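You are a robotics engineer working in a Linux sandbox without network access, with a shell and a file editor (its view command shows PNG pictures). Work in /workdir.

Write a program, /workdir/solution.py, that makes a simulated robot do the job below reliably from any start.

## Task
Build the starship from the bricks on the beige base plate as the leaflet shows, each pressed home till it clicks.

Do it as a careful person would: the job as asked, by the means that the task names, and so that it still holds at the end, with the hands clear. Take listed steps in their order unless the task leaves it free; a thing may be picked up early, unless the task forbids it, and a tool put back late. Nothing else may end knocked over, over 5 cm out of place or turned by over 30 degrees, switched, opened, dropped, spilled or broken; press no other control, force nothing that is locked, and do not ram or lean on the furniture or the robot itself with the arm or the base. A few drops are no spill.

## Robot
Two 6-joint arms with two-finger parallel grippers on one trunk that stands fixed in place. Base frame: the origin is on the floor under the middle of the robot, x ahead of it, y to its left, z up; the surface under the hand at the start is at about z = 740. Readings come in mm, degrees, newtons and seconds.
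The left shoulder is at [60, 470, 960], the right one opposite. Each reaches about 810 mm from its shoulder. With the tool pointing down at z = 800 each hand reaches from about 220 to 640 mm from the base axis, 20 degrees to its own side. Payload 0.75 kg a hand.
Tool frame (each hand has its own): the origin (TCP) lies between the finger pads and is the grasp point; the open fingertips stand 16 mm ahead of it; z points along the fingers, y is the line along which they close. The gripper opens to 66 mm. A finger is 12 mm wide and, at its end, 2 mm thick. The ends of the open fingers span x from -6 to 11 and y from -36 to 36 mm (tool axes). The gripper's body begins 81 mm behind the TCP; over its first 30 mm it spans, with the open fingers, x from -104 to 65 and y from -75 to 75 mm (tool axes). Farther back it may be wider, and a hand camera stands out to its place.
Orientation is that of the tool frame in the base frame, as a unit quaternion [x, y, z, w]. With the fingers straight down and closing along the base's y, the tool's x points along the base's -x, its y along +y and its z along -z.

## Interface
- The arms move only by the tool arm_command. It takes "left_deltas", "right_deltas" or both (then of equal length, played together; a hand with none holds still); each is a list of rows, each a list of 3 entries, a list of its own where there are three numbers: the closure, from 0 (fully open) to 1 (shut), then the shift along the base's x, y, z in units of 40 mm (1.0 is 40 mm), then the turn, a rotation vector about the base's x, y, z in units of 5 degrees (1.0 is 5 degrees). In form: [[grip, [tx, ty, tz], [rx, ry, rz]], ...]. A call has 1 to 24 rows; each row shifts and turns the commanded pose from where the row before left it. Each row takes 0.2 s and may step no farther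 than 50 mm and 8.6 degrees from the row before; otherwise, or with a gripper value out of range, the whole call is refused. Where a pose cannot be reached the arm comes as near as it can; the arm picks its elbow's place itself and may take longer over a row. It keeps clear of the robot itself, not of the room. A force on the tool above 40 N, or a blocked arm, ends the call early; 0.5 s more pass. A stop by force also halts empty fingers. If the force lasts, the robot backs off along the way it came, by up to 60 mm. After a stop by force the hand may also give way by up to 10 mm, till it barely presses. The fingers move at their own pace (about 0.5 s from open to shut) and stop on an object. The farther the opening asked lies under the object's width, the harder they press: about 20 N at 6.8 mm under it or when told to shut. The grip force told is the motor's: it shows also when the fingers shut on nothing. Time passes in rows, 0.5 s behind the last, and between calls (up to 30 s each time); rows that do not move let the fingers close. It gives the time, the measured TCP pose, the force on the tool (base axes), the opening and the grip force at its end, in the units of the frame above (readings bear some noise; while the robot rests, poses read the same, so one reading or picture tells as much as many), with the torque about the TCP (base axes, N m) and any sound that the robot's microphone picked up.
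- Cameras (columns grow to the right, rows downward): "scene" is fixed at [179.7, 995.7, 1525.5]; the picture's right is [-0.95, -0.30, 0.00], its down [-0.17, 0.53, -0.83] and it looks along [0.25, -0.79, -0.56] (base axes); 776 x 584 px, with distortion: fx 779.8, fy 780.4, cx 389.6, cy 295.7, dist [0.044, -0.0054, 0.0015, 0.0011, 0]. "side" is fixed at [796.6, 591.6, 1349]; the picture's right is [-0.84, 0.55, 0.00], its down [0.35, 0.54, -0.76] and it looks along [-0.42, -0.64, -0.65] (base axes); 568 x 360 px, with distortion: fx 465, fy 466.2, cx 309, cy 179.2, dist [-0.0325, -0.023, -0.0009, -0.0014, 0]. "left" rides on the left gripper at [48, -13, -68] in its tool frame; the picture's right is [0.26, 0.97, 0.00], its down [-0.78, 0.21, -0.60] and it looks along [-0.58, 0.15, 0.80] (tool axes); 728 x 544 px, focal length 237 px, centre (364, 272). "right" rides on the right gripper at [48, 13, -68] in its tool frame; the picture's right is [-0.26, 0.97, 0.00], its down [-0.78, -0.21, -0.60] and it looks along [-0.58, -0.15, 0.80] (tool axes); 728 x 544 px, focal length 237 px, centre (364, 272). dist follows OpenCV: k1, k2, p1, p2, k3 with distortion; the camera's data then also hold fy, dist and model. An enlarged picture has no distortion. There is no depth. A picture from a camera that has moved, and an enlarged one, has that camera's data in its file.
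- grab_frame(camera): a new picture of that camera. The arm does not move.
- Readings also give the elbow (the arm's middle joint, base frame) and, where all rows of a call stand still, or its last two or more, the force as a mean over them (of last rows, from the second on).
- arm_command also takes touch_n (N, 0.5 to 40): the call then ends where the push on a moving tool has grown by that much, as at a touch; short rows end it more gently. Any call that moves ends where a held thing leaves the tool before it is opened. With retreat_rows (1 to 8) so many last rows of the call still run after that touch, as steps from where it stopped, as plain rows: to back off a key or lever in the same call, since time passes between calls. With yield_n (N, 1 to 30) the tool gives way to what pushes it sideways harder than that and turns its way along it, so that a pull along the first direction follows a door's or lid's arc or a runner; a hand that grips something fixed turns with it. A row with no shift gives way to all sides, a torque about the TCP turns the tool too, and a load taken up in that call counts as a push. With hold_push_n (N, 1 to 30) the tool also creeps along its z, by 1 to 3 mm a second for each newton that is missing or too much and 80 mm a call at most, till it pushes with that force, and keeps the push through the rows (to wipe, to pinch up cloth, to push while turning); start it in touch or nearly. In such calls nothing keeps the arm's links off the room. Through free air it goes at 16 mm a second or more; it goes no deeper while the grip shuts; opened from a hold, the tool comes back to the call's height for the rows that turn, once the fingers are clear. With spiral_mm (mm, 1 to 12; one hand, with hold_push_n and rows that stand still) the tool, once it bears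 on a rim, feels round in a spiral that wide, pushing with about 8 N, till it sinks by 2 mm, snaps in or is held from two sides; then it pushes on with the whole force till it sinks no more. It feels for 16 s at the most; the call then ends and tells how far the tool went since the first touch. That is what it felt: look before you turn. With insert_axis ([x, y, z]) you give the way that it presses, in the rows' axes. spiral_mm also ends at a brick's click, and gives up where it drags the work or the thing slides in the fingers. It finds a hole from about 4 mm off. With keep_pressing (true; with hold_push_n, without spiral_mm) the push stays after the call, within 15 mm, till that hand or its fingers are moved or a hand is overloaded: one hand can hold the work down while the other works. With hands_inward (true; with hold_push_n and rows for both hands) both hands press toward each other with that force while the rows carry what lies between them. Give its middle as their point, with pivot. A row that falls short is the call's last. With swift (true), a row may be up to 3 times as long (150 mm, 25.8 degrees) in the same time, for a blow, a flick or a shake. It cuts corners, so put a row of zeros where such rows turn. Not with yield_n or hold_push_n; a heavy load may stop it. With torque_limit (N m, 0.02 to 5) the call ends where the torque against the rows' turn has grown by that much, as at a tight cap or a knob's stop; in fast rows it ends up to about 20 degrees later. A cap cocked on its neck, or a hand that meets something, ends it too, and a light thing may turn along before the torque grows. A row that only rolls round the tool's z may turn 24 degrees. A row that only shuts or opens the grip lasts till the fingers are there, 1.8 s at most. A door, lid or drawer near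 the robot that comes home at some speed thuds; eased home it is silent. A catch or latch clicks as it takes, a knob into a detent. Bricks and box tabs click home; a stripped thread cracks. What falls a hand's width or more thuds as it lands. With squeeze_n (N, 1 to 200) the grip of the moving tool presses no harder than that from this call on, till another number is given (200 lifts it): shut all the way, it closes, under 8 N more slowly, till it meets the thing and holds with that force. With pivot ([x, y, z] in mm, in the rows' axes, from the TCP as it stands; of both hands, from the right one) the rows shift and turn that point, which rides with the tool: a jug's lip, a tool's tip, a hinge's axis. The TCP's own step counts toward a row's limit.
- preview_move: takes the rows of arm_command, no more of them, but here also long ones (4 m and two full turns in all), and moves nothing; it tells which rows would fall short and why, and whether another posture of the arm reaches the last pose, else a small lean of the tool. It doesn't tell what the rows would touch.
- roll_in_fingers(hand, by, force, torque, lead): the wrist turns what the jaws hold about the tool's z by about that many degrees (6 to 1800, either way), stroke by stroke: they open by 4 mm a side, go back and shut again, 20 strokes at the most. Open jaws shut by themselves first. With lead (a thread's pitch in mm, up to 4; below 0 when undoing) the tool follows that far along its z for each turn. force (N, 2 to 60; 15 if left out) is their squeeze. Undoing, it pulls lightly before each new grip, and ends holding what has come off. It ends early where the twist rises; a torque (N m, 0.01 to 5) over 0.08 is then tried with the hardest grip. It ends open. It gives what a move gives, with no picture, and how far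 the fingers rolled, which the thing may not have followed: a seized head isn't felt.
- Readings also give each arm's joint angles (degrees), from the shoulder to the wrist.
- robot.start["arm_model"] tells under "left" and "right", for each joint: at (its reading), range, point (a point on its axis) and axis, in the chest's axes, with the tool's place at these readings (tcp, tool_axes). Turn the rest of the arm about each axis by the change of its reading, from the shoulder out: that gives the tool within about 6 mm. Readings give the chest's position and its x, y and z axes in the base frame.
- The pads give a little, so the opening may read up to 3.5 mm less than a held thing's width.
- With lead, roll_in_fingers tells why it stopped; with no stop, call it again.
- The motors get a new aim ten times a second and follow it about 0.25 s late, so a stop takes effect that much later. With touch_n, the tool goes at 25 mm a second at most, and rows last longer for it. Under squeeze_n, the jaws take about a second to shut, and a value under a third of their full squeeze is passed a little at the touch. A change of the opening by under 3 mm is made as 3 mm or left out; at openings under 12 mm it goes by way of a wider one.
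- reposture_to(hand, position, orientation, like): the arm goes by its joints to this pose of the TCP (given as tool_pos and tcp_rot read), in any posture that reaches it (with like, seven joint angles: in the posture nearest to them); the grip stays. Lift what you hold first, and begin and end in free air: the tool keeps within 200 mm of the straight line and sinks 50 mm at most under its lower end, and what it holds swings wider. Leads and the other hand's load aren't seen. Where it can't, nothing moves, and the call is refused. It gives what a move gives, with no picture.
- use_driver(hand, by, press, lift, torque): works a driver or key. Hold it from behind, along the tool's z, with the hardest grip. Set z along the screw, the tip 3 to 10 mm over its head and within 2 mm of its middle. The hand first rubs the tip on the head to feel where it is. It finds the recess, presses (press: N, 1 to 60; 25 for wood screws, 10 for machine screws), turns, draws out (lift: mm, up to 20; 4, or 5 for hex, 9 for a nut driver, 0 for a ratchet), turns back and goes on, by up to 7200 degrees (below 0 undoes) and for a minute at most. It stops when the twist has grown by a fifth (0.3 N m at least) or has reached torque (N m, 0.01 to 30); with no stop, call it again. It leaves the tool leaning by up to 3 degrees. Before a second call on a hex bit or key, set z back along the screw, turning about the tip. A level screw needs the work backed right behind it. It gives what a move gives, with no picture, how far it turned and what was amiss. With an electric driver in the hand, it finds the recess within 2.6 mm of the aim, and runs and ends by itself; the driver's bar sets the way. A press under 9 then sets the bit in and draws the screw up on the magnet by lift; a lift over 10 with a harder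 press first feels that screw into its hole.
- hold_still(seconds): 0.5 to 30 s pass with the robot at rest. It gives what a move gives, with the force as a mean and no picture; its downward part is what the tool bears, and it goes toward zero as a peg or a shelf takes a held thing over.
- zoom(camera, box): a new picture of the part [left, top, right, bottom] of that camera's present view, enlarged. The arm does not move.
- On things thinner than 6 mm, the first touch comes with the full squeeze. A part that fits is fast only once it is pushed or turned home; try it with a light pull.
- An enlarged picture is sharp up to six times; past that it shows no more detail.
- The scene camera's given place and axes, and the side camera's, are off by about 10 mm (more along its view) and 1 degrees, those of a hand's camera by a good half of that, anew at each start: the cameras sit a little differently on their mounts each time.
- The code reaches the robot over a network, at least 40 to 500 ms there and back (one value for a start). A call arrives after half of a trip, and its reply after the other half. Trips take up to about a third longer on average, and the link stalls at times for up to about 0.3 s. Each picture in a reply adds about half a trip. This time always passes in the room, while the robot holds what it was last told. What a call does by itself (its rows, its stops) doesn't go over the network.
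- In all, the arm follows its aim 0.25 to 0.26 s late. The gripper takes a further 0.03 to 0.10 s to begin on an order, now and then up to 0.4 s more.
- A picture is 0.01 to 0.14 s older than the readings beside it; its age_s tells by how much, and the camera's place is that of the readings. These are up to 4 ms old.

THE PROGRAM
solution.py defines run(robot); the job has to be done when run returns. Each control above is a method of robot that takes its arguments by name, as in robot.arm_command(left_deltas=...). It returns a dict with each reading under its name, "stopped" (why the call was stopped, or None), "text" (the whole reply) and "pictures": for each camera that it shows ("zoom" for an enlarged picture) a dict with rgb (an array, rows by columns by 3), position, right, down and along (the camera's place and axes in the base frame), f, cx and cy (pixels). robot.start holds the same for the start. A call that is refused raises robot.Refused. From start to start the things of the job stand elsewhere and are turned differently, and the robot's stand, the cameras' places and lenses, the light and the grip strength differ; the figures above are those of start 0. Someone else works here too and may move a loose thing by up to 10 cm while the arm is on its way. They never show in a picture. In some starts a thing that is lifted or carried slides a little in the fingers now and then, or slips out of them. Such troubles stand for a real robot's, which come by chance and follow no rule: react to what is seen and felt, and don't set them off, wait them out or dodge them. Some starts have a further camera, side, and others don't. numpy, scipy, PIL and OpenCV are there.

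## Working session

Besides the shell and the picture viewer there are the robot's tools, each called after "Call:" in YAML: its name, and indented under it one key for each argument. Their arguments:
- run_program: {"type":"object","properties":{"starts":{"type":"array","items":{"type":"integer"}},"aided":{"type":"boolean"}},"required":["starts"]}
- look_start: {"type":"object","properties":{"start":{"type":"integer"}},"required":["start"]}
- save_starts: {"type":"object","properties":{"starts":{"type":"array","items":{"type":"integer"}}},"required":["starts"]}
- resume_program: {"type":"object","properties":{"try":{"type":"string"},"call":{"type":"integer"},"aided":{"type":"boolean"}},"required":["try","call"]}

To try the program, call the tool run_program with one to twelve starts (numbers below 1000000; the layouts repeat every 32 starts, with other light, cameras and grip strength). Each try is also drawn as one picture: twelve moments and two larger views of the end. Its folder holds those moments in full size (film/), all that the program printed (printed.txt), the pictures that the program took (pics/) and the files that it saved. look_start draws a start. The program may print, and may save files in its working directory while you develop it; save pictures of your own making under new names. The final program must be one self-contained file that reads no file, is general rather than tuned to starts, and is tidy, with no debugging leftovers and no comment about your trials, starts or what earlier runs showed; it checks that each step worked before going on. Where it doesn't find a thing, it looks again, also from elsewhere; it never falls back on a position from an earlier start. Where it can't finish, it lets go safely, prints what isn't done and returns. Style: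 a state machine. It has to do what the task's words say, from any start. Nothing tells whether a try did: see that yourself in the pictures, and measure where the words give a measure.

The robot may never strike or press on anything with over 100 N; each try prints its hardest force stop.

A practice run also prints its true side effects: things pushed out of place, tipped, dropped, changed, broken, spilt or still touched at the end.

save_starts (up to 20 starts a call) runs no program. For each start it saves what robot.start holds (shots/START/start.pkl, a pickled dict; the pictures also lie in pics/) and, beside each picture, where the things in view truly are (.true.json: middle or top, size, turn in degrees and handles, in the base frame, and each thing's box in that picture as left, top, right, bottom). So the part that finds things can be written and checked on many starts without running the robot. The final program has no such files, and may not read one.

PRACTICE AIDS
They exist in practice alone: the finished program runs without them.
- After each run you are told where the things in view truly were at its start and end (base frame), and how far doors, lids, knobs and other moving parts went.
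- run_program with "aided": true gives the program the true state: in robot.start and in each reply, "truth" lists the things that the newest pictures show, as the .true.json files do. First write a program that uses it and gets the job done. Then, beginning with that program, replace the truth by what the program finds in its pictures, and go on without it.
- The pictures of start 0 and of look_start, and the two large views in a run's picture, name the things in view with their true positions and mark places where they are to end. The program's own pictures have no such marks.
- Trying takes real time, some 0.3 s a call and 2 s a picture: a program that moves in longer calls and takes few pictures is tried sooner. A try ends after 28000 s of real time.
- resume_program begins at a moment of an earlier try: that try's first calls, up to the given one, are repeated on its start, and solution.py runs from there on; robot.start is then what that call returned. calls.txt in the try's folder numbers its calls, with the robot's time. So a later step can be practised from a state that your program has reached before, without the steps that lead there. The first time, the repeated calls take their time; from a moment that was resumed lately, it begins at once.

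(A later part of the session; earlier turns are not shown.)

```bash
cd /workdir; cat src/g_plan.py
```

```text
# ---------------------------------------------------------------------------
# Choosing grips, and places to put a brick down. All choices are rated by costs.
# ---------------------------------------------------------------------------

TILTS = np.arange(-35, 51, 5)               # of the hand as it takes a brick
DROP_TILTS = np.arange(-45, 66, 5)          # and as it lets one go; the steepest need a small fall
GRIP_HEIGHT = 3.8           # of the fingertips above the bottom of a brick that is to be pressed on
RELEASE_OPENING, TAMP_OPENING = 24.0, 6.4
SET_DOWN, FLIP, TOUCHING, AWKWARD, HOPELESS = 7.0, 14.0, 20.0, 50.0, 100.0
LEAN = np.array([9.0, 7.0])         # the roll and pitch with which a brick comes down on one corner
CORNERS = np.array([(1, 1), (1, -1), (-1, 1), (-1, -1)])


def pivot_of(shape, corner):
    """The point of a brick's underside about which it leans toward a corner."""
    return np.r_[corner * (shape.high[:2] - 3), -HEIGHT / 2]


def leaning(shape, corner, share=1.0):
    """The pose of a brick that leans toward a corner, in the frame of the upright one."""
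    rotation, pivot = turn(share * np.r_[LEAN * corner[::-1] * (-1, 1), 0]), pivot_of(shape, corner)
    return pose(rotation, pivot - rotation @ pivot)


def tips_pose(tilt):
    """The tool at heading 0, with the lowest corner of its tips at z = 0 and the pads' hold over the origin."""
    rotation = tool_rotation(0, tilt)
    tips = TIP_CORNERS @ rotation.T
    return pose(rotation, [0.09 * tilt - tips[:, 0].mean(), 0, -tips[:, 2].min()])


TIPS_POSES = np.array([tips_pose(tilt) for tilt in TILTS])


def tilt_cost(tools):
    tilt = np.degrees(np.arccos((-tools[..., 2, 2]).clip(-1, 1)))
    return 0.04 * tilt + 0.0013 * tilt ** 2


def likeness(tools, tool):
    """From 1 for poses that are turned like the tool to 0 for quite different ones."""
    return np.exp(4 * (dot(tools[:, :3, :3], tool[:3, :3]).sum(1) - 3))


def yawed(angles):
    return np.array([pose(turn(Z * angle)) for angle in angles])


def closing_axes(shape, down):
    """The level axes along which a resting brick can be taken, each with its cost."""
    if shape.form == "round" and abs(down[2]) > 0.9:
        return [(turn(Z * angle) @ Y, 0.0) for angle in range(0, 180, 15)]
    if shape.form == "round":
        return [(unit(np.cross(down, Z)), 0.0), (Z, 2.0)]
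    axes = (Y, 0.0), (Z, 2.0), (X, 6.0 if shape.form == "slope" else float(shape.length > 2))
    return [(unit(axis - down * (axis @ down)), cost + 10 * abs(axis @ down)) for axis, cost in axes if abs(axis @ down) < 0.7]


@functools.lru_cache(64)
def usual_grips(shape, down):
    """Ways to hold a resting brick: the tool's poses in the brick's frame, the points that they hold, and costs."""
    down, rows = np.array(down), []
    for (axis, cost), sign in itertools.product(closing_axes(shape, down), (1, -1)):
        frame = np.c_[np.cross(down, sign * axis), sign * axis, -down]
        low, high = (shape.extremes @ frame).min(0), (shape.extremes @ frame).max(0)
        tall, lengthwise = high[2] - low[2], shape.form == "slope" and axis[0] > 0.7
        middle = np.r_[shape.studs.mean(0), 0] if axis[2] > 0.9 else shape.middle + lengthwise * Z * (LIP - HEIGHT) / 2
        base = pose(frame, frame @ (middle @ frame[:, 0], (low[1] + high[1]) / 2, low[2]))
        heights = {2.2: 1, GRIP_HEIGHT: 0} if tall < 13 else {tall / 2 - 3.5: 0, tall - 5.5: 4}
        if lengthwise and abs(down[2]) > 0.7:
            heights = {LIP - 2: 1}
        offsets = [d for d in (0, 2, -2, 4.5, -4.5, 9, -9) if abs(d) < (high[0] - low[0]) / 2 - 3.5]
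        for height, offset in itertools.product(heights, offsets):
            hold = base @ pose(None, (offset, 0, height))
            rows += [(hold @ tips, hold[:3, 3], cost + 0.15 * abs(offset) + heights[height]) for tips in TIPS_POSES]
    return [np.array(column) for column in zip(*rows)]


@functools.cache
def odd_grips(shape):
    """The same for want of room or reach: from any side, on any part of two opposite faces."""
    axes = [Z, -Z] + [turn(Z * angle) @ X for angle in range(0, 360, 30 if shape.form == "round" else 90)]
    grid, rows = np.mgrid[-26:27, 0:1, -26:27].reshape(3, -1).T, []
    for axis, spin in itertools.product(axes, range(0, 360, 10)):
        rotation, sides = turn_onto(Y, axis) @ turn(Y * spin), np.sort(shape.corners @ axis)[[0, -1]]
        across, along = grid[shape.contains((grid + sides[:, None, None] * Y) @ rotation.T, 0.3).all(0)].T[::2]
        for x, depth in itertools.product(range(across.min() + 1, across.max(), 2), (3, 4.5, 6.5, 9)):
            covered = along[np.abs(across - x) < 5]
            bite = np.count_nonzero(covered < covered.min() + depth - 1.2)
            hold = rotation @ (x, STUD_HEIGHT / 2 * axis[2], covered.min() + depth)
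            rows.append((pose(rotation, hold - rotation @ TIPS), hold,
                         4 + 180 / bite + 0.3 * np.linalg.norm(hold - shape.mass_centre)))
    return [np.array(column) for column in zip(*rows)]


def grips_for(brick, odd):
    """Ways to take a brick as it lies. The open fingers may come down twisted against it, and more level than it
    is: they turn it as they close. Returns the grips, and for each way its grip's index, the pose in which the
    fingers come down, the opening and a cost."""
    shape, up, rows = brick.shape, brick.pose[2, :3], []
    sets = [odd_grips(shape)] if odd else [usual_grips(shape, tuple(down.round(6))) for down in near_downs(shape, -up)]
    held, holds, costs = (np.concatenate(column) for column in zip(*sets))
    held, holds, costs = (column[held[:, :3, 2] @ up < -0.4] for column in (held, holds, costs))
    closing = held[:, :3, 1]
    widths, slants = np.ptp(closing @ shape.extremes.T, axis=1), np.degrees(np.arcsin((closing @ up).clip(-1, 1)))
    most_twist = np.where(widths > 20, 15, 45) * (shape.form != "round")
    for share, twist in itertools.product((0.0, 0.5, 1.0), range(-45, 46, 15)):
        k = np.flatnonzero((abs(twist) <= most_twist) & (np.abs(slants) >= 8 * (share > 0)))
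        if len(k):
            roll, askew = share * slants[k], held[k]
            turns = Rotation.from_rotvec(roll[:, None] * unit(np.cross(up, closing[k])), degrees=True).as_matrix()
            askew[:, :3, 3] -= holds[k]
            askew[:, :3] = turn(up * twist) @ turns @ askew[:, :3]
            askew[:, :3, 3] += holds[k]
            openings = (widths[k] + 10 * np.sin(np.radians(abs(twist)))) / np.cos(np.radians(twist)) + 0.15 * np.abs(roll) + 9
            risk = 0.14 * abs(twist) + (0.004 if shape.length > 3 else 0.012) * twist ** 2 + 0.4 * np.abs(roll)
            rows.append((k, askew, openings, costs[k] + risk))
    return held, *(np.concatenate(column) for column in zip(*rows))


def flips_left(shape, downs):
    """How many times a brick that rests this way has to be turned over till it stands upright."""
    x, y, z = np.moveaxis(downs, -1, 0)
    if shape.form == "slope":
        return np.select([z < -0.9, x < -0.9, (x > 0.3) & (np.abs(y) < 0.5)], [0, 1, 1.9], 2.2)
    return np.select([z < -0.9, z < 0.5], [0, 1 + 0.1 * (shape.length - 2) * np.abs(x)], 2)


def tipping(brick, grips):
    """For grips and each of the DROP_TILTS: the flips that are left once the brick is let go, and the cost of
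    putting it down like that."""
    rotations, which = np.unique(grips[:, :3, :3].round(4), axis=0, return_inverse=True)
    tools = np.array([tool_rotation(0, tilt) for tilt in range(DROP_TILTS[0] - 10, DROP_TILTS[-1] + 11, 5)])
    downs = np.einsum("gij,tj->gti", rotations, -tools[:, 2])
    rested = roll_out(brick.shape, downs)
    flips = flips_left(brick.shape, rested)
    risk = np.lib.stride_tricks.sliding_window_view(flips, 5, axis=1) @ [0.15, 0.25, 0.2, 0.25, 0.15]
    tumble = 0.1 * np.maximum(np.degrees(np.arccos(dot(downs, rested).clip(-1, 1))) - 3, 0) + tilt_cost(tools)
    steep = 0.3 * np.abs(DROP_TILTS - DROP_TILTS.clip(TILTS[0], TILTS[-1]))
    costs = (SET_DOWN + 4 * brick.moves + tumble[:, 2:-2] + steep
             + FLIP * (1 + 0.2 * brick.moves) * np.maximum(risk, flips[:, 2:-2]))
    return flips[which.ravel(), 2:-2], costs[which.ravel()]


def best_few(grips, costs):
    """The grips that are among the best, and their costs; of those that are turned alike, only one."""
    order = np.argsort(costs)
    best = order[np.unique(grips[order, :3, :3].round(2), axis=0, return_index=True)[1]]
    best = best[costs[best] < min(costs.min() + 6, HOPELESS)]
    return grips[best], costs[best]


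def least_cost(ways):
    return min(costs.min(initial=HOPELESS / 2) for _, costs in ways)


def turning_grips(brick, down):
    """The best few grips with which a brick that rests this way can be turned over, and their costs above the least."""
    grips, _, costs = usual_grips(brick.shape, tuple(down.round(6)))
    flips, tip_costs = tipping(brick, grips)
    costs = costs + np.where(flips < flips_left(brick.shape, down) - 0.5, tip_costs, HOPELESS).min(1)
    return best_few(grips, costs - costs.min())


def bearing_points(shape):
    """Where the fingertips can press on a brick's top, the middle first, and the normal of the surface there."""
    middle, reach = -2.7 * (shape.name == "2x2 slope"), 4.7 * (shape.length - 2)
    planes = shape.outer[shape.outer[:, 2] > 0.05]
    for x in dict.fromkeys((middle, middle - reach, middle + reach)):
        heights = -(planes[:, 3] + planes[:, 0] * x) / planes[:, 2]
        yield np.r_[x, 0, heights.min()], planes[heights.argmin(), :3]


def with_room(costs, relief, tools, openings):
    """The costs with what the hand's want of room adds; those that are far from the best are dropped."""
    order, result = np.argsort(costs), np.full(len(costs), np.inf)
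    for chosen in np.split(order, range(500, len(order), 500)):
        chosen = chosen[costs[chosen] < min(result.min(), HOPELESS)]
        if len(chosen):
            result[chosen] = costs[chosen] + relief.costs(tools[chosen], np.broadcast_to(openings, len(costs))[chosen])
    return result


@dataclass
class Plan:
    """How a brick is taken, and for which part (None if it is only in the way)."""
    arm: Arm
    brick: Brick
    part: Part
    held: np.ndarray
    askew: np.ndarray
    opening: float
    cost: float
    cramped: bool


class Planner:
    def __init__(self, scene, arms):
        self.scene, self.arms = scene, arms
        self.failed = []        # tool poses at which the part that is due hasn't gone on

    def plate_cost(self, plate):
        """How awkward the parts that are still to come are to reach with the plate at this pose."""
        cells = np.array([plate @ shifted(part.cell, Z * (GRIP_HEIGHT - HEIGHT / 2))
                          for part in LEAFLET if part not in self.scene.built])
        tools = cells[:, None] @ (yawed((0, 180))[:, None] @ TIPS_POSES[TILTS <= 45]).reshape(-1, 4, 4)
        costs = np.min([arm.chain.strain(tools) for arm in self.arms], axis=0) + 3 * tilt_cost(tools)
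        return (costs.min(1).clip(max=TOUCHING) ** 2).mean() ** 0.5

    def lay_out(self):
        """The best of the plate's four turns, and a pose close to that where the arms reach all parts well."""
        start, options = levelled(self.scene.plate), []
        relief = Relief(self.scene.ground, start[:3, 3], self.scene.solids())
        rim = PLATE.points[~PLATE.detail] * (1.05, 1.05, 0)
        shifts = [np.zeros(3)] + [turn(Z * direction) @ X * length for direction in range(0, 360, 45) for length in (12, 24)]
        for shift, yaw in itertools.product(shifts, (0, 8, -8, 15, -15)):
            moved = nudged(start, np.r_[shift, 0, 0, yaw])
            in_the_way = np.abs(relief.gaps(apply(moved, rim), relief.heights) - PLATE_THICKNESS).max() > 2
            effort = 0.04 * np.linalg.norm(shift) + 0.06 * abs(yaw) + (0.7 + 3 * in_the_way) * bool(yaw or shift.any())
            options += [(self.plate_cost(moved @ quarter) + effort, start @ quarter, moved @ quarter)
                        for quarter in yawed((0, 90, 180, 270))]
        return min(options, key=lambda option: option[0])[1:]

    def leanings(self, arm, grips, part, cell):
        """For each corner and grip, the tool's pose with the brick leaning on that corner, and its cost.
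        The low corner has to be at the far end from a part that the brick abuts."""
        leans = np.array([shifted(leaning(part.shape, corner), Z) for corner in CORNERS])
        tools = levelled(self.scene.plate) @ cell @ leans[:, None] @ grips
        blocked = CORNERS @ (self.scene.away_from_neighbour(part) @ cell[:3, :2]) < -0.5
        return tools, np.where(blocked[:, None], np.inf, arm.chain.strain(tools) + 0.5 * tilt_cost(tools))

    def low_corners(self, arm, held, part, cell):
        """The corners on which the held brick can come down, the best first."""
        tools, costs = (column[:, 0] for column in self.leanings(arm, inverse(held)[None], part, cell))
        costs = costs + self.scene.relief(tools[0, :3, 3]).costs(tools, arm.opening + 1.5)
        return [CORNERS[k] for k in np.argsort(costs) if costs[k] <= costs.min() + 4]

    def crowding(self, tools, part):
        """For poses of the tool on the plate: how closely the fingers that hold a part pass the one that it abuts."""
        away, body = self.scene.away_from_neighbour(part), apply(part.cell, part.shape.corners)
        corners = np.hstack([finger_corners(2 * part.shape.high[1], side).reshape(2, 4, 3) for side in (-1, 1)])
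        tips, backs = (ends @ tools[:, :3, :3].swapaxes(1, 2) + tools[:, None, :3, 3] for ends in corners)
        share = ((body[:, 2].max() - tips[..., 2]) / np.maximum(backs - tips, 1e-3)[..., 2]).clip(0, 1)
        gaps = (tips @ away + share * np.minimum((backs - tips) @ away, 0)).min(1) - (body @ away).min()
        return 3 * away.any() * np.square((1.8 - gaps).clip(0, 2.5))

    def placing(self, arm, grips, part):
        """For each grip, the cost of pressing the part on with it, and the brick's pose on the plate."""
        shape, plate = part.shape, levelled(self.scene.plate)
        tips = grips[:, :3] @ np.c_[TIP_CORNERS, np.ones(2)].T
        tilt = np.degrees(np.arctan2(-grips[:, 2, 0], -grips[:, 2, 2]))
        hold = tips.mean(2) + 0.09 * tilt[:, None] * np.cross(Z, grips[:, :3, 1]) - shape.middle
        quality = (np.square(tips[:, 2].min(1) + HEIGHT / 2 - GRIP_HEIGHT) + 0.15 * dot(hold[:, :2], hold[:, :2])
                   + np.square(grips[:, 2, 1] / 0.05) + np.square(grips[:, 0, 1] / 0.05) * (shape.symmetry < 4)
                   + 0.5 * np.maximum(-8 - tilt, 0))
        cells = part.cell @ yawed(range(0, 360, 360 // shape.symmetry))
        on_plate = (cells[:, None] @ grips).reshape(-1, 4, 4)
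        tools = plate @ on_plate
        leaned = np.concatenate([self.leanings(arm, grips, part, cell)[1].min(0) for cell in cells])
        costs = (np.tile(quality, len(cells)) + arm.chain.strain(tools) + 3 * tilt_cost(tools) + 0.4 * leaned
                 + self.crowding(on_plate, part) + sum(4 * likeness(tools, failed) for failed in self.failed))
        costs = with_room(costs, self.scene.relief(tools[0, :3, 3]), tools, RELEASE_OPENING).reshape(len(cells), -1)
        return costs.min(0), cells[costs.argmin(0)]

    def tampings(self, arm, part, cell, others):
        """Ways to press with the fingertips on a part, and then on those of the others that lie bare: the tool's
        pose on the plate, the point of the tool that bears, and the forces."""
        plate, own, rest = levelled(self.scene.plate), [], []
        relief = Relief(self.scene.ground, plate[:3, 3], [(part.shape, plate @ cell), *self.scene.solids()])
        others = sorted(others, key=lambda other: np.linalg.norm(other.cell[:3, 3] - cell[:3, 3]))
        for shape, where in [(part.shape, cell)] + [(other.shape, other.cell) for other in others]:
            yaws = yawed(range(0, 360, 90 if shape.symmetry == 4 else 180))
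            turns = (yaws[:, None] @ TIPS_POSES[np.abs(TILTS) >= 10]).reshape(-1, 4, 4)
            for place, normal in bearing_points(shape):
                points = TIP_CORNERS[(normal @ turns[:, :3, :3] @ TIP_CORNERS.T).argmin(1)]
                turns[:, :3, 3] = place - np.einsum("nij,nj->ni", turns[:, :3, :3], points)
                tools = shifted(plate, Z * 2) @ where @ turns
                costs = (arm.chain.strain(tools) + tilt_cost(tools) + relief.costs(tools, TAMP_OPENING)
                         - 3 * likeness(tools, arm.tool))
                k = costs.argmin()
                if where is cell or costs[k] < TOUCHING:
                    (own if where is cell else rest).append((where @ turns[k], points[k]))
        return ([(*own[0], (24, 33))] + [(*way, (33, 46)) for way in own[1:] + own[:1]]
                + [(*way, (24,)) for way in rest[:6]])

    def picking(self, brick, part, at_hand=None, inertia=0.0):
        """The best way to take a brick: to press it on at once, or to put it down in a better attitude.
        With inertia, the arm at hand is preferred as it stands."""
        relief, plans = self.scene.relief(brick.pose[:3, 3], brick), []
        least_placing = least_cost(self.good_grips(brick.shape, part))
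        for odd in (False, True):
            held, index, askew, openings, extra = grips_for(brick, odd)
            set_down = tipping(brick, held)[1].min(1) + least_placing
            tools = brick.pose @ askew
            extra += tilt_cost(tools) + sum(8 * likeness(tools, failed) for failed in brick.failed)
            if at_hand is not None:
                extra += 2 * inertia * np.clip(3 - dot(tools[:, :3, :3], at_hand.tool[:3, :3]).sum(1), 0, 0.3) ** 0.5
            for arm in self.arms:
                after = set_down if odd or part is None else np.minimum(set_down, self.placing(arm, held, part)[0])
                costs = extra + after[index] + arm.chain.strain(tools) + inertia * (arm is not at_hand)
                with_hand = with_room(costs, relief, tools, openings)
                k = with_hand.argmin()
                plans.append(Plan(arm, brick, part, held[index[k]], askew[k], openings[k], with_hand[k],
                                  with_hand[k] > costs[k] + TOUCHING))
            plan = min(plans, key=lambda plan: plan.cost)
            if plan.cost < AWKWARD and not plan.cramped:
                break
        return plan

    def in_the_way(self, brick, part):
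        """The loose bricks that keep the hand from the best grip on this one."""
        loose, self.scene.bricks = self.scene.bricks, []
        plan, self.scene.bricks = self.picking(brick, part), loose
        hand = apply(brick.pose @ plan.askew, HAND + plan.opening / 2 * np.outer(HAND_OPENS, Y))
        return [other for other in loose if other is not brick and other.shape.contains(apply(inverse(other.pose), hand), 12).any()]

    def good_grips(self, shape, part):
        """For each arm, the best few grips on an upright brick, and the costs of pressing it on as the part."""
        grips, _, costs = usual_grips(shape, (0, 0, -1))
        return [best_few(grips, costs if part is None else self.placing(arm, grips, part)[0]) for arm in self.arms]

    def outlook(self, ways, rested, places):
        """The cost of taking a brick that rests in these poses about these places, in one of each arm's ways."""
        result = np.full((len(places), len(rested)), HOPELESS / 2)
        for arm, (grips, costs) in zip(self.arms, ways):
            tools = np.tile(rested[:, None] @ grips, (len(places), 1, 1, 1, 1))
            tools[..., :3, 3] += places[:, None, None]
            result = np.minimum(result, (costs + arm.chain.strain(tools) + tilt_cost(tools)).min(2, initial=np.inf))
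        return result

    def want_of_height(self, tools, low):
        """By how much the tool has to be raised at these poses for the hand's low points to clear the ground."""
        points = HAND[low] @ tools[..., :3, :3].swapaxes(-1, -2) + tools[..., None, :3, 3]
        pixels = np.int32(Chart.pixel(points)).clip(0, np.subtract(self.scene.ground.shape[::-1], 1))
        return (self.scene.ground[pixels[..., 1], pixels[..., 0]] + 1.2 * HAND_MARGINS[low] - points[..., 2]).max(-1, initial=0)

    def setting_down(self, arm, brick, held, part):
        """The best way to put down a brick that sits in the hand like this: its cost and the tool's pose."""
        shape, yaws = brick.shape, yawed(range(0, 360, 15))
        places, room = self.scene.free_spots()
        costs = (0.15 * np.maximum(shape.high[0] + 28 - room, 0) + 1000 * (room < shape.high[0] + 8)
                 + 0.004 * np.linalg.norm(places - arm.tool[:3, 3], axis=1) + 1.5 * (places[:, 2] < BOARD_Z)
                 + 0.006 * np.abs(places[:, 1]) + 1000 * (np.linalg.norm(places - arm.chain.shoulder, axis=1) > 720))
        chosen = np.argsort(costs)[:200]
        places, costs = places[chosen], costs[chosen]
        flips, tip_costs = (column[0] for column in tipping(brick, inverse(held)[None]))
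        upright, tools, totals = self.good_grips(shape, part), [], []
        for k in np.argsort(tip_costs)[:5]:
            level = pose(tool_rotation(0, DROP_TILTS[k]))
            level[:3, 3] -= np.r_[(level @ held)[:2, 3], apply(level @ held, shape.extremes)[:, 2].min()]
            tool = np.tile(yaws @ level, (len(places), 1, 1, 1))
            tool[..., :3, 3] += places[:, None]
            fall = self.want_of_height(tool, apply(level, HAND)[:, 2] < 1.2 * HAND_MARGINS)
            tool[..., 2, 3] += fall
            rotation = at_rest(shape, (level @ held)[:3, :3])
            rested = yaws @ pose(rotation, -Z * (shape.extremes @ rotation[2]).min())
            later = (self.outlook([turning_grips(brick, -rotation[2])] * 2, rested, places) + least_cost(upright)
                     if flips[k] else self.outlook(upright, rested, places))
            tools.append(tool.reshape(-1, 4, 4))
            totals.append((costs[:, None] + later + arm.chain.strain(tool) + 0.5 * fall).ravel() + tip_costs[k])
        tools = np.concatenate(tools)
        totals = np.concatenate(totals) + sum(4 * likeness(tools, failed) for failed in brick.failed)
        best = np.argsort(totals)[:30]
        totals = [totals[k] + self.scene.relief(tools[k, :3, 3]).costs(tools[k, None], arm.opening + 12)[0] for k in best]
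        return min(totals), tools[best[np.argmin(totals)]]
```

```bash
cd /workdir; cat src/a_base.py; sed -n 1,140p src/f_chart.py
```

```text
import functools
import itertools
from collections import Counter
from dataclasses import dataclass, field

import cv2
import numpy as np
from scipy.optimize import least_squares
from scipy.spatial import ConvexHull
from scipy.spatial.transform import Rotation

# ---------------------------------------------------------------------------
# Poses (4 x 4 matrices, mm) and angles (degrees)
# ---------------------------------------------------------------------------

X, Y, Z = np.eye(3)


def unit(v):
    v = np.asarray(v, float)
    return v / np.maximum(np.linalg.norm(v, axis=-1, keepdims=True), 1e-9)


def dot(a, b):
    return (a * b).sum(-1)


def turn(vector):
    """Rotation matrix of a rotation vector in degrees."""
    return cv2.Rodrigues(np.radians(np.asarray(vector, float)))[0]


def turn_of(rotation):
    """Rotation vector, in degrees, of a rotation matrix."""
    return Rotation.from_matrix(rotation).as_rotvec(degrees=True)


def pose(rotation=None, place=(0, 0, 0)):
    result = np.eye(4)
    if rotation is not None:
        result[:3, :3] = rotation
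    result[:3, 3] = place
    return result


def inverse(p):
    return pose(p[:3, :3].T, -p[:3, :3].T @ p[:3, 3])


def apply(p, points):
    return np.asarray(points, float) @ p[:3, :3].T + p[:3, 3]


def nudged(p, step):
    """The pose shifted by step[:3] and turned about its own origin by step[3:], in the outer axes."""
    return pose(turn(step[3:]) @ p[:3, :3], p[:3, 3] + step[:3])


def shifted(p, shift):
    return pose(p[:3, :3], p[:3, 3] + shift)


def difference(a, b):
    """The step that nudges pose b onto pose a."""
    return np.r_[a[:3, 3] - b[:3, 3], turn_of(a[:3, :3] @ b[:3, :3].T)]


def heading_of(v):
    return np.degrees(np.arctan2(v[1], v[0]))


def angle_between(a, b):
    return np.degrees(np.arccos(np.clip(unit(a) @ unit(b), -1, 1)))


def wrap(angle):
    return (angle + 180) % 360 - 180


def turn_onto(a, b):
    """The smallest rotation that takes direction a to direction b."""
    axis = np.cross(a, b)
    if np.linalg.norm(axis) < 1e-9:
        axis = np.cross(a, X if abs(unit(a)[0]) < 0.9 else Y)
    return turn(unit(axis) * angle_between(a, b))


def tool_rotation(heading, tilt=0.0):
    """Fingers down and tilted toward the heading, closing across it."""
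    return turn(Z * heading) @ turn(-Y * tilt) @ np.diag([-1.0, 1.0, -1.0])


# ---------------------------------------------------------------------------
# The table seen from above
# ---------------------------------------------------------------------------

RIM_WIDTH = 6.0


class Chart:
    """A map of the table, put together from pictures; columns run along x and rows along y."""
    LOW, HIGH, SCALE = np.array([190, -680]), np.array([790, 680]), 1.5

    def __init__(self):
        size = np.int32((self.HIGH - self.LOW) * self.SCALE)[::-1]
        self.rgb = np.zeros((*size, 3), np.float32)
        self.inside, self.edges, self.corners = np.zeros((3, *size), np.float32)

    @classmethod
    def pixel(cls, points):
        return (np.asarray(points)[..., :2] - cls.LOW) * cls.SCALE

    @classmethod
    def place(cls, pixels):
        return np.asarray(pixels) / cls.SCALE + cls.LOW

    def filled(self, points, margin=0.0):
        """The mask of the outline around some points."""
        mask, outline = np.zeros(self.inside.shape, np.uint8), cv2.convexHull(np.int32(self.pixel(points)))
        cv2.polylines(cv2.fillConvexPoly(mask, outline, 1), [outline], True, 1, int(2 * margin * self.SCALE) + 1)
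        return mask > 0

    def add(self, picture, middle):
        """Takes in the colours around a place, how much edge there is, and how much of it turns corners."""
        low, high = (np.clip((middle[:2] + k * np.array([150, 230])) // 2 * 2, self.LOW, self.HIGH) for k in (-1, 1))
        flat = from_above(picture, low, high, BOARD_Z, self.SCALE)
        column, row = np.int32(self.pixel(low))
        part = np.s_[row:row + flat.size[1], column:column + flat.size[0]]
        inside = cv2.distanceTransform(np.pad(flat.free, 1), cv2.DIST_L2, 3)[1:-1, 1:-1]
        gx, gy = flat.slopes()
        xx, xy, yy = (gx * gx).sum(2), (gx * gy).sum(2), (gy * gy).sum(2)
        weight = (inside > 3) * belief(np.sqrt(np.maximum(xx + yy - 6, 0)) / 1.5) / np.maximum(xx + yy, 1e-6)
        xx, xy, yy = (cv2.GaussianBlur(np.float32(v * weight), (0, 0), 5 * self.SCALE) for v in (xx, xy, yy))
        better = inside > self.inside[part]
        self.rgb[part][better], self.edges[part][better] = flat.rgb[better], (xx + yy)[better]
        self.inside[part] = np.maximum(self.inside[part], inside)
        self.corners[part] = np.maximum(self.corners[part], (xx + yy) / 2 - np.hypot((xx - yy) / 2, xy))

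    def board(self):
        """The pose and half sizes of the green board; None if it isn't there."""
        green = np.uint8(is_green(cv2.GaussianBlur(self.rgb, (0, 0), 1.0)))
        outlines = cv2.findContours(cv2.morphologyEx(green, cv2.MORPH_OPEN, disc(9)), cv2.RETR_EXTERNAL,
                                    cv2.CHAIN_APPROX_NONE)[0]
        if not outlines:
            return None
        outline = np.float32(self.place(max(outlines, key=cv2.contourArea)[:, 0]))
        middle, sides, angle = cv2.minAreaRect(outline)

        def misfits(values):
            local = (outline - values[:2]) @ turn(Z * values[2])[:2, :2]
            return (np.abs(local) - values[3:]).max(1)

        values = least_squares(misfits, [*middle, angle, *np.divide(sides, 2) - 1], loss="cauchy").x
        quarters = round(values[2] / 90)
        return (pose(turn(Z * (values[2] - 90 * quarters)), (*values[:2], BOARD_Z)),
                np.roll(values[3:], quarters) + RIM_WIDTH + 0.5)

    def clutter(self, board_corners):
        """The mask of all that is large and neither the board nor bare table."""
        board, seen = self.filled(board_corners, 6), self.inside > 0
        smooth = cv2.GaussianBlur(self.rgb, (0, 0), 2.0)
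        brightness = smooth.sum(2) + 1
        hue = smooth / brightness[..., None]
        around = self.filled(board_corners, 45) & ~board & seen
        bare = ((np.abs(hue - np.median(hue[around], axis=0)).max(2) < 0.045) & (self.edges < 0.15)
                & (brightness > 0.45 * np.median(brightness[around])))
        other = np.uint8(~bare & ~board)[::3, ::3]
        for operation, size in ((cv2.MORPH_CLOSE, 5), (cv2.MORPH_OPEN, 27), (cv2.MORPH_CLOSE, 27), (cv2.MORPH_DILATE, 9)):
            other = cv2.morphologyEx(other, operation, disc(size))
        _, labels, stats, _ = cv2.connectedComponentsWithStats(other)
        large = other & (stats[:, cv2.CC_STAT_AREA] > 2500)[labels]
        return (cv2.resize(large, board.shape[::-1], interpolation=cv2.INTER_NEAREST) > 0) & ~board

    def spots(self, ignored, least):
        """The places where something small seems to lie, the clearest first."""
        response = cv2.GaussianBlur(np.minimum(self.corners, 0.25) * ~ignored, (0, 0), 6.5 * self.SCALE)
        rows, columns = np.nonzero((response == cv2.dilate(response, disc(15 * self.SCALE))) & (response > least))
        order = np.argsort(-response[rows, columns])
        return [self.place((columns[k], rows[k])) for k in order]


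class Relief:
    """The heights of what stands around a place, to tell where there is room for the hand."""
    RADIUS = 170
    MARGINS, PENALTIES = (0.0, 1.4, 3.4), (30.0, 5.0, 1.5)

    def __init__(self, ground, middle, solids):
        half = int(self.RADIUS * Chart.SCALE)
        column, row = np.int32(Chart.pixel(middle))
        self.corner = np.array([column - half, row - half])
        shift = np.float32([[1, 0, -self.corner[0]], [0, 1, -self.corner[1]]])
        self.heights = cv2.warpAffine(ground, shift, (2 * half, 2 * half), flags=cv2.INTER_NEAREST,
                                      borderMode=cv2.BORDER_REPLICATE)
        for shape, where in solids:
            self.raise_by(shape, where)
        self.widened = [cv2.dilate(self.heights, disc(2 * margin * Chart.SCALE + 1)) for margin in self.MARGINS]

    def raise_by(self, shape, where):
        pixels = Chart.pixel(apply(where, shape.extremes)) - self.corner
        low, high = (np.int32(v).clip(0, len(self.heights)) for v in (pixels.min(0), pixels.max(0) + 2))
        if (high <= low).any():
            return
        grid = Chart.place(np.dstack(np.meshgrid(*map(np.arange, low, high))) + self.corner)
        normals = shape.outer[:, :3] @ where[:3, :3].T
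        beside = grid @ normals[:, :2].T + shape.outer[:, 3] - normals @ where[:3, 3]
        upward = normals[:, 2] > 0.05
        top = (-beside[..., upward] / normals[upward, 2]).min(2)
        within = (beside + top[..., None] * normals[:, 2]).max(2) < 0.2
        part = self.heights[low[1]:high[1], low[0]:high[0]]
        part[within] = np.maximum(part, top)[within]

    def gaps(self, points, heights):
        pixels = np.int32(Chart.pixel(points) - self.corner + 0.5).clip(0, len(heights) - 1)
        return points[..., 2] - heights[pixels[..., 1], pixels[..., 0]]

    def costs(self, tools, openings):
        """For each pose of the tool, how badly the hand fits in; below 20 it touches nothing."""
        local = HAND + np.reshape(openings, (-1, 1, 1)) / 2 * HAND_OPENS[:, None] * Y
        points = local @ tools[:, :3, :3].transpose(0, 2, 1) + tools[:, None, :3, 3]
        depths = np.array([(HAND_MARGINS - self.gaps(points, heights)).max(1) for heights in self.widened])
        return self.PENALTIES @ depths.clip(0, 1.5) + 5 * np.maximum(depths[0] - 1.5, 0)

    def drop(self, points):
        """How far a body with these points would sink till it rests."""
        return self.gaps(points, cv2.erode(self.heights, disc(7))).min()


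# ---------------------------------------------------------------------------
# The starship, and what is known of the table
# ---------------------------------------------------------------------------
```

```bash
cd /workdir; sed -n 140,389p src/f_chart.py
```

```text
@dataclass(eq=False)
class Part:
    step: int
    colour: str
    shape: Solid
    cell: np.ndarray        # its pose on the plate

    def __str__(self):
        return f"the {self.colour} {self.shape.name} of step {self.step}"


def leaflet_part(step, colour, name, column, row, level, across=False):
    """A part by its first column and row of studs. The nose points toward higher columns."""
    shape = SHAPES[name]
    studs = np.array((2, shape.length) if across else (shape.length, 2))
    middle = (np.array([column, row]) + studs / 2 - PLATE_STUDS / 2) * PITCH
    return Part(step, colour, shape, pose(turn(Z * 90 * across), (*middle, (level - 0.5) * HEIGHT)))


LEAFLET = [leaflet_part(*entry) for entry in (
    (2, "dark grey", "2x4", 2, 6, 1), (2, "dark grey", "2x4", 6, 6, 1),
    (3, "white", "2x3 slope", 10, 6, 1),
    (4, "white", "2x4", 2, 1, 1), (4, "white", "2x4", 2, 11, 1),
    (5, "red", "2x2 slope", 6, 1, 1), (5, "red", "2x2 slope", 6, 11, 1),
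    (6, "grey", "2x6", 4, 1, 2, True), (6, "grey", "2x6", 4, 7, 2, True),
    (7, "white", "2x3", 6, 6, 2), (7, "black", "2x2", 2, 6, 2),
    (8, "white", "2x2 slope", 9, 6, 2),
    (9, "black", "round", 2, 1, 2), (9, "black", "round", 2, 11, 2),
    (10, "red", "2x4", 3, 6, 3),
    (11, "blue", "2x2 slope", 7, 6, 3),
    (12, "red", "2x2 slope", 4, 1, 3), (12, "red", "2x2 slope", 4, 11, 3),
    (13, "white", "2x3 slope", 3, 6, 4),
)]


@dataclass(eq=False)
class Brick:
    """A loose brick."""
    colour: str
    shape: Solid
    pose: np.ndarray
    share: float = 1.0
    lead: float = 0.0                               # by how much its colour has fitted better than any other
    moves: int = 0                                  # how often it has been put down
    failed: list = field(default_factory=list)      # tool poses at which a grip on it has failed


def same_kind(a, b):
    return a.shape is b.shape and a.colour == b.colour


def fit_brick(picture, brick, guess, blockers):
    """A known brick's pose near a guess. Dark bricks look a little too small, and so too far away."""
    fit = fit_pose(picture, [(brick.shape, np.eye(4))], guess, [3] * 3 + [4] * 3, [2, 1.2, 0.8, 0.5, 0.4, 0.3], blockers)
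    shrink = {"black": 0.03, "dark grey": 0.022}.get(brick.colour, 0.0) / picture.scale_at(guess[:3, 3])
    fit.pose = shifted(fit.pose, shrink * (picture.eye - fit.pose[:3, 3]))
    return fit


def colour_misfits(picture, shape, where):
    """For each colour of the set, how unlike it the brick at this pose looks (3 is wholly unlike). Its sides may
    lie in shade and the lamp's glare may whiten most of its top, so the darker parts of the top count."""
    body, scale = [apply(where, shape.corners)], picture.scale_at(where[:3, 3])
    inside = picture.covered(body, -0.7 * scale) & (picture.free > 0)
    around = picture.rgb[picture.covered(body, 22 * scale) & ~picture.covered(body, 6 * scale) & (picture.free > 0)]
    rays = picture.ray(np.argwhere(inside)[:, ::-1]) @ where[:3, :3]
    on_top = shape.faces_met(apply(inverse(where), picture.eye), rays) @ where[2, :3] > 0.6
    if min(on_top.sum(), len(around)) < 20:
        return {part.colour: 3.0 for part in LEAFLET}
    inner = picture.rgb[inside].clip(1)
    board, (r, g, b) = is_green(around), inner.T
    paper = 1.85 * np.median(around[board, 1]) if board.mean() > 0.4 else np.percentile(around[~board, 1], 60)
    light = np.percentile(g[on_top], 70 if where[2, 2] < -0.6 else 10) / max(paper, 1)
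    pink = (np.percentile(r * b / g ** 2, 85) - 1.07) * 16 * (np.median(r) > 150)
    red = np.clip(max((np.percentile(r / g, 85) - 1.6) * 3 * (np.median(r) > 45), pink), 0, 3)
    blue = np.clip((np.percentile(b / r, 70) - 1.1) * 4, 0, 1)
    ground = 8 * ((is_green(inner) | (b < 0.8 * g) & (r < 1.6 * g)) & (g > 0.45 * paper))[on_top].mean()

    def outside(low, high):
        return ground + red + min(4 * max(low - light, light - high, 0), 1.5)

    return {"red": ground + 3 - red, "white": outside(0.72, 9) + blue, "grey": outside(0.15, 0.85),
            "dark grey": outside(0, 0.6), "black": outside(0, 0.42), "blue": outside(0.35, 9) + 1 - blue}


def colour_of(shape, misfits, known):
    """The colour that fits best, and its lead. What was seen before counts too, as glare can whiten any colour."""
    colours = {part.colour: misfits[part.colour] for part in LEAFLET if part.shape is shape}
    if known is not None and known.shape is shape:
        if known.lead > 1 and min(colours, key=colours.get) == "white":
            return known.colour, known.lead
        colours[known.colour] -= known.lead
    best, *others = sorted(colours, key=colours.get)
    return best, min([colours[other] - colours[best] for other in others] + [1.6])


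class Scene:
    """The board, the plate with what is built on it, and the loose bricks."""

    def __init__(self):
        self.plate, self.built, self.bricks = None, [], []
        self.ground = np.full_like(Chart().inside, BOARD_Z)
        self.board = self.board_corners = self.rim = self.clutter = None

    def take_over(self, chart):
        """Takes the board and the large things around it from a chart of the whole table."""
        found = chart.board()
        if found is None:
            return
        board, half = found
        corners = apply(board, box_corners((*-half, 0), (*half, 0))[::2])
        self.board, self.clutter, self.board_corners = chart.filled(corners), chart.clutter(corners), corners
        self.rim = cv2.morphologyEx(np.uint8(self.board), cv2.MORPH_GRADIENT, disc(3)) > 0
        rows, columns = np.indices(self.board.shape)
        depth = (Chart.place(np.dstack([columns, rows])) - board[:2, 3]) @ board[:2, 0]
        standing = self.clutter & (depth > -half[0])
        rise = 1.45 * cv2.distanceTransform(np.uint8(standing), cv2.DIST_L2, 3) / Chart.SCALE
        rise = np.minimum(rise, np.where(depth > half[0] + 30, 300, 80))
        self.ground = np.float32(np.where(self.board, BOARD_Z, TABLE_Z + rise))

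    def parts(self, *more):
        """The plate and what is built, as solids with their poses on the plate."""
        return [(PLATE, np.eye(4))] + [(part.shape, part.cell) for part in (*self.built, *more)]

    def blockers(self):
        """What is built, as things that block the view."""
        return [(part.shape, self.plate @ part.cell, 0.3) for part in self.built]

    def solids(self, without=None):
        """All bricks, built or loose, with their poses in the base frame."""
        return ([(part.shape, levelled(self.plate) @ part.cell) for part in self.built]
                + [(brick.shape, brick.pose) for brick in self.bricks if brick is not without])

    def relief(self, middle, without=None):
        return Relief(self.ground, middle, [(PLATE, levelled(self.plate))] + self.solids(without))

    def ceiling(self, points):
        """The height above which a hand passes over everything at these places."""
        tallest = max([apply(where, shape.extremes)[:, 2].max() for shape, where in self.solids()] + [BOARD_Z + 25])
        return np.maximum(sample(self.ground, Chart.pixel(points)), tallest)

    def on_ground(self, place):
        """About where the middle of a brick is that lies at this place."""
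        return np.r_[place[:2], np.clip(sample(self.ground, Chart.pixel([place[:2]]))[0], TABLE_Z, BOARD_Z) + 5.5]

    def on_top(self, place):
        """The same for a brick that lies on whatever else is there."""
        relief = self.relief(place)
        return np.r_[place[:2], place[2] - relief.gaps(place, relief.heights) + 5.5]

    def taken(self, margin=0.0):
        """The mask of the chart that the plate and the bricks cover."""
        chart = Chart()
        return np.any([chart.filled(apply(where, shape.corners), margin)
                       for shape, where in [(PLATE, self.plate)] + self.solids()], axis=0)

    def explains(self, spot):
        """Whether a known brick lies at this spot."""
        return any(brick.shape.contains(apply(inverse(brick.pose), np.r_[spot[:2], brick.pose[2, 3]]), 5.0)
                   for brick in self.bricks)

    def surplus(self, kind):
        """How many more bricks of a kind are on record than are still to be built."""
        needed = sum(same_kind(kind, part) for part in LEAFLET if part not in self.built)
        return sum(same_kind(kind, brick) for brick in self.bricks) - needed

    def missing(self):
        return list(dict.fromkeys(part.shape for part in LEAFLET if self.surplus(part) < 0))

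    def on_plate(self, brick):
        return np.abs(apply(inverse(self.plate) @ brick.pose, brick.shape.corners)[:, :2]).max(1).min() < PLATE_HALF - 5

    def away_from_neighbour(self, part):
        """The direction on the plate away from the built part that a part abuts; zero if there is none."""
        own = apply(part.cell, part.shape.corners)
        for other in self.built:
            corners = apply(other.cell, other.shape.corners)
            gaps = np.maximum(own.min(0) - corners.max(0), corners.min(0) - own.max(0))
            if gaps[:2].max() < 1 and np.sort(gaps)[1] < -1 and gaps[2] < -1:
                return (gaps > 0) * np.sign(part.cell[:3, 3] - other.cell[:3, 3])
        return np.zeros(3)

    def strays(self, picture):
        """The spots where something lies on the plate that isn't built there."""
        view = picture.overhead(self.plate, 60, 2.0)
        bare = view.covered([apply(self.plate, PLATE.corners)], -4) & (view.free > 0)
        bare &= ~view.covered([apply(self.plate @ where, shape.extremes) for shape, where in self.parts()[1:]], 3)
        smooth = cv2.GaussianBlur(view.rgb, (0, 0), 3.0)
        brightness = smooth.sum(2) + 1
        hue = smooth / brightness[..., None]
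        odd = ((np.abs(hue - np.median(hue[bare], axis=0)).max(2) > 0.04) | (brightness < 0.45 * np.median(brightness[bare])))
        middles = cv2.connectedComponentsWithStats(cv2.morphologyEx(np.uint8(odd & bare), cv2.MORPH_OPEN, disc(11)))[3]
        return [view.on_level(middle, self.plate[2, 3] + 6) for middle in middles[1:]]

    def free_spots(self):
        """Places where a brick can be put down, and how much level room (mm) there is around each."""
        free = np.uint8(~(self.taken() | self.clutter | self.rim))
        room = cv2.distanceTransform(free, cv2.DIST_L2, 3)[::18, ::18] / Chart.SCALE
        rows, columns = np.nonzero(room > 20)
        places = np.c_[Chart.place(18 * np.c_[columns, rows]), self.ground[18 * rows, 18 * columns]]
        return places, room[rows, columns]

    def identify(self, picture, spot, reach, known=None, leaning=()):
        """The brick that the picture shows within reach of a spot, or None. 'known' is the one expected there;
        'leaning' are the shapes that are worth a search in all attitudes."""
        matcher, expected = Matcher(picture, spot, reach, self.solids(known)), known and known.shape
        unmoved = matcher.refine(expected, known.pose, (3.0, 1.8, 1.2, 0.8, 0.5, 0.4)) if known else Fit(spot)
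        (shape, fit), fits = matcher.search(leaning), matcher.fits
        if not fit.sure and unmoved.share > 0.55 and unmoved.weakest > max(fit.weakest, 0.45):
            shape, fit, fits = expected, unmoved, {expected: unmoved}
        misfits = colour_misfits(matcher.fine, shape, fit.pose)

        def worth(part):
            """Seen end on, a longer brick fits as well as the expected one."""
            own = fits[part.shape]
            return own.score - 8 * misfits[part.colour] + 25 * (part.shape is expected and own.weakest > 0.75)

        kind = max((part for part in LEAFLET if part.shape in fits), key=worth)
        shape, fit = kind.shape, fits[kind.shape]
        if not (fit.sure or shape in leaning and fit.share > (0.5 if shape is expected else 0.58) and fit.weakest > 0.35):
            return None
        if misfits[kind.colour] > 2.5 or part_in_view(picture, shape, fit.pose, matcher.others) < 0.4:
            return None
        colour, lead = colour_of(shape, misfits, known)
        brick = Brick(colour, shape, fit.pose, fit.share, lead)
        return None if self.on_plate(brick) and self.seen_through(picture, brick) else brick

    def seen_through(self, picture, brick):
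        """Whether the plate and what is built show where this brick would hide them."""
        body, parts = [apply(brick.pose, brick.shape.extremes)], self.parts()
        plate = track_plate(picture.without(body, 0.3), parts, self.plate, 3.0).pose
        behind = picture.masked(picture.free & picture.covered(body, -picture.scale_at(brick.pose[:3, 3])))
        return rate_pose(behind, parts, plate).share > 0.5

    def rested(self, brick, eye):
        """The brick's pose, laid flat if it nearly is, and moved along the line of sight till it rests."""
        rotation, place = brick.pose[:3, :3], brick.pose[:3, 3]
        down = rotation @ near_downs(brick.shape, -rotation[2])[0]
        if angle_between(down, -Z) < 10:
            rotation = turn_onto(down, -Z) @ rotation
        drop = self.relief(place).drop(apply(pose(rotation, place), brick.shape.outline))
        sight = place - eye
        return pose(rotation, place - sight * drop / sight[2] * (abs(drop) < 0.03 * np.linalg.norm(sight) + 1))

    def fallen(self, brick):
        """The pose in which a brick that is let go comes to rest."""
        rotation, place = at_rest(brick.shape, brick.pose[:3, :3]), brick.pose[:3, 3]
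        return pose(rotation, place - Z * self.relief(place).drop(apply(pose(rotation, place), brick.shape.outline)))
```

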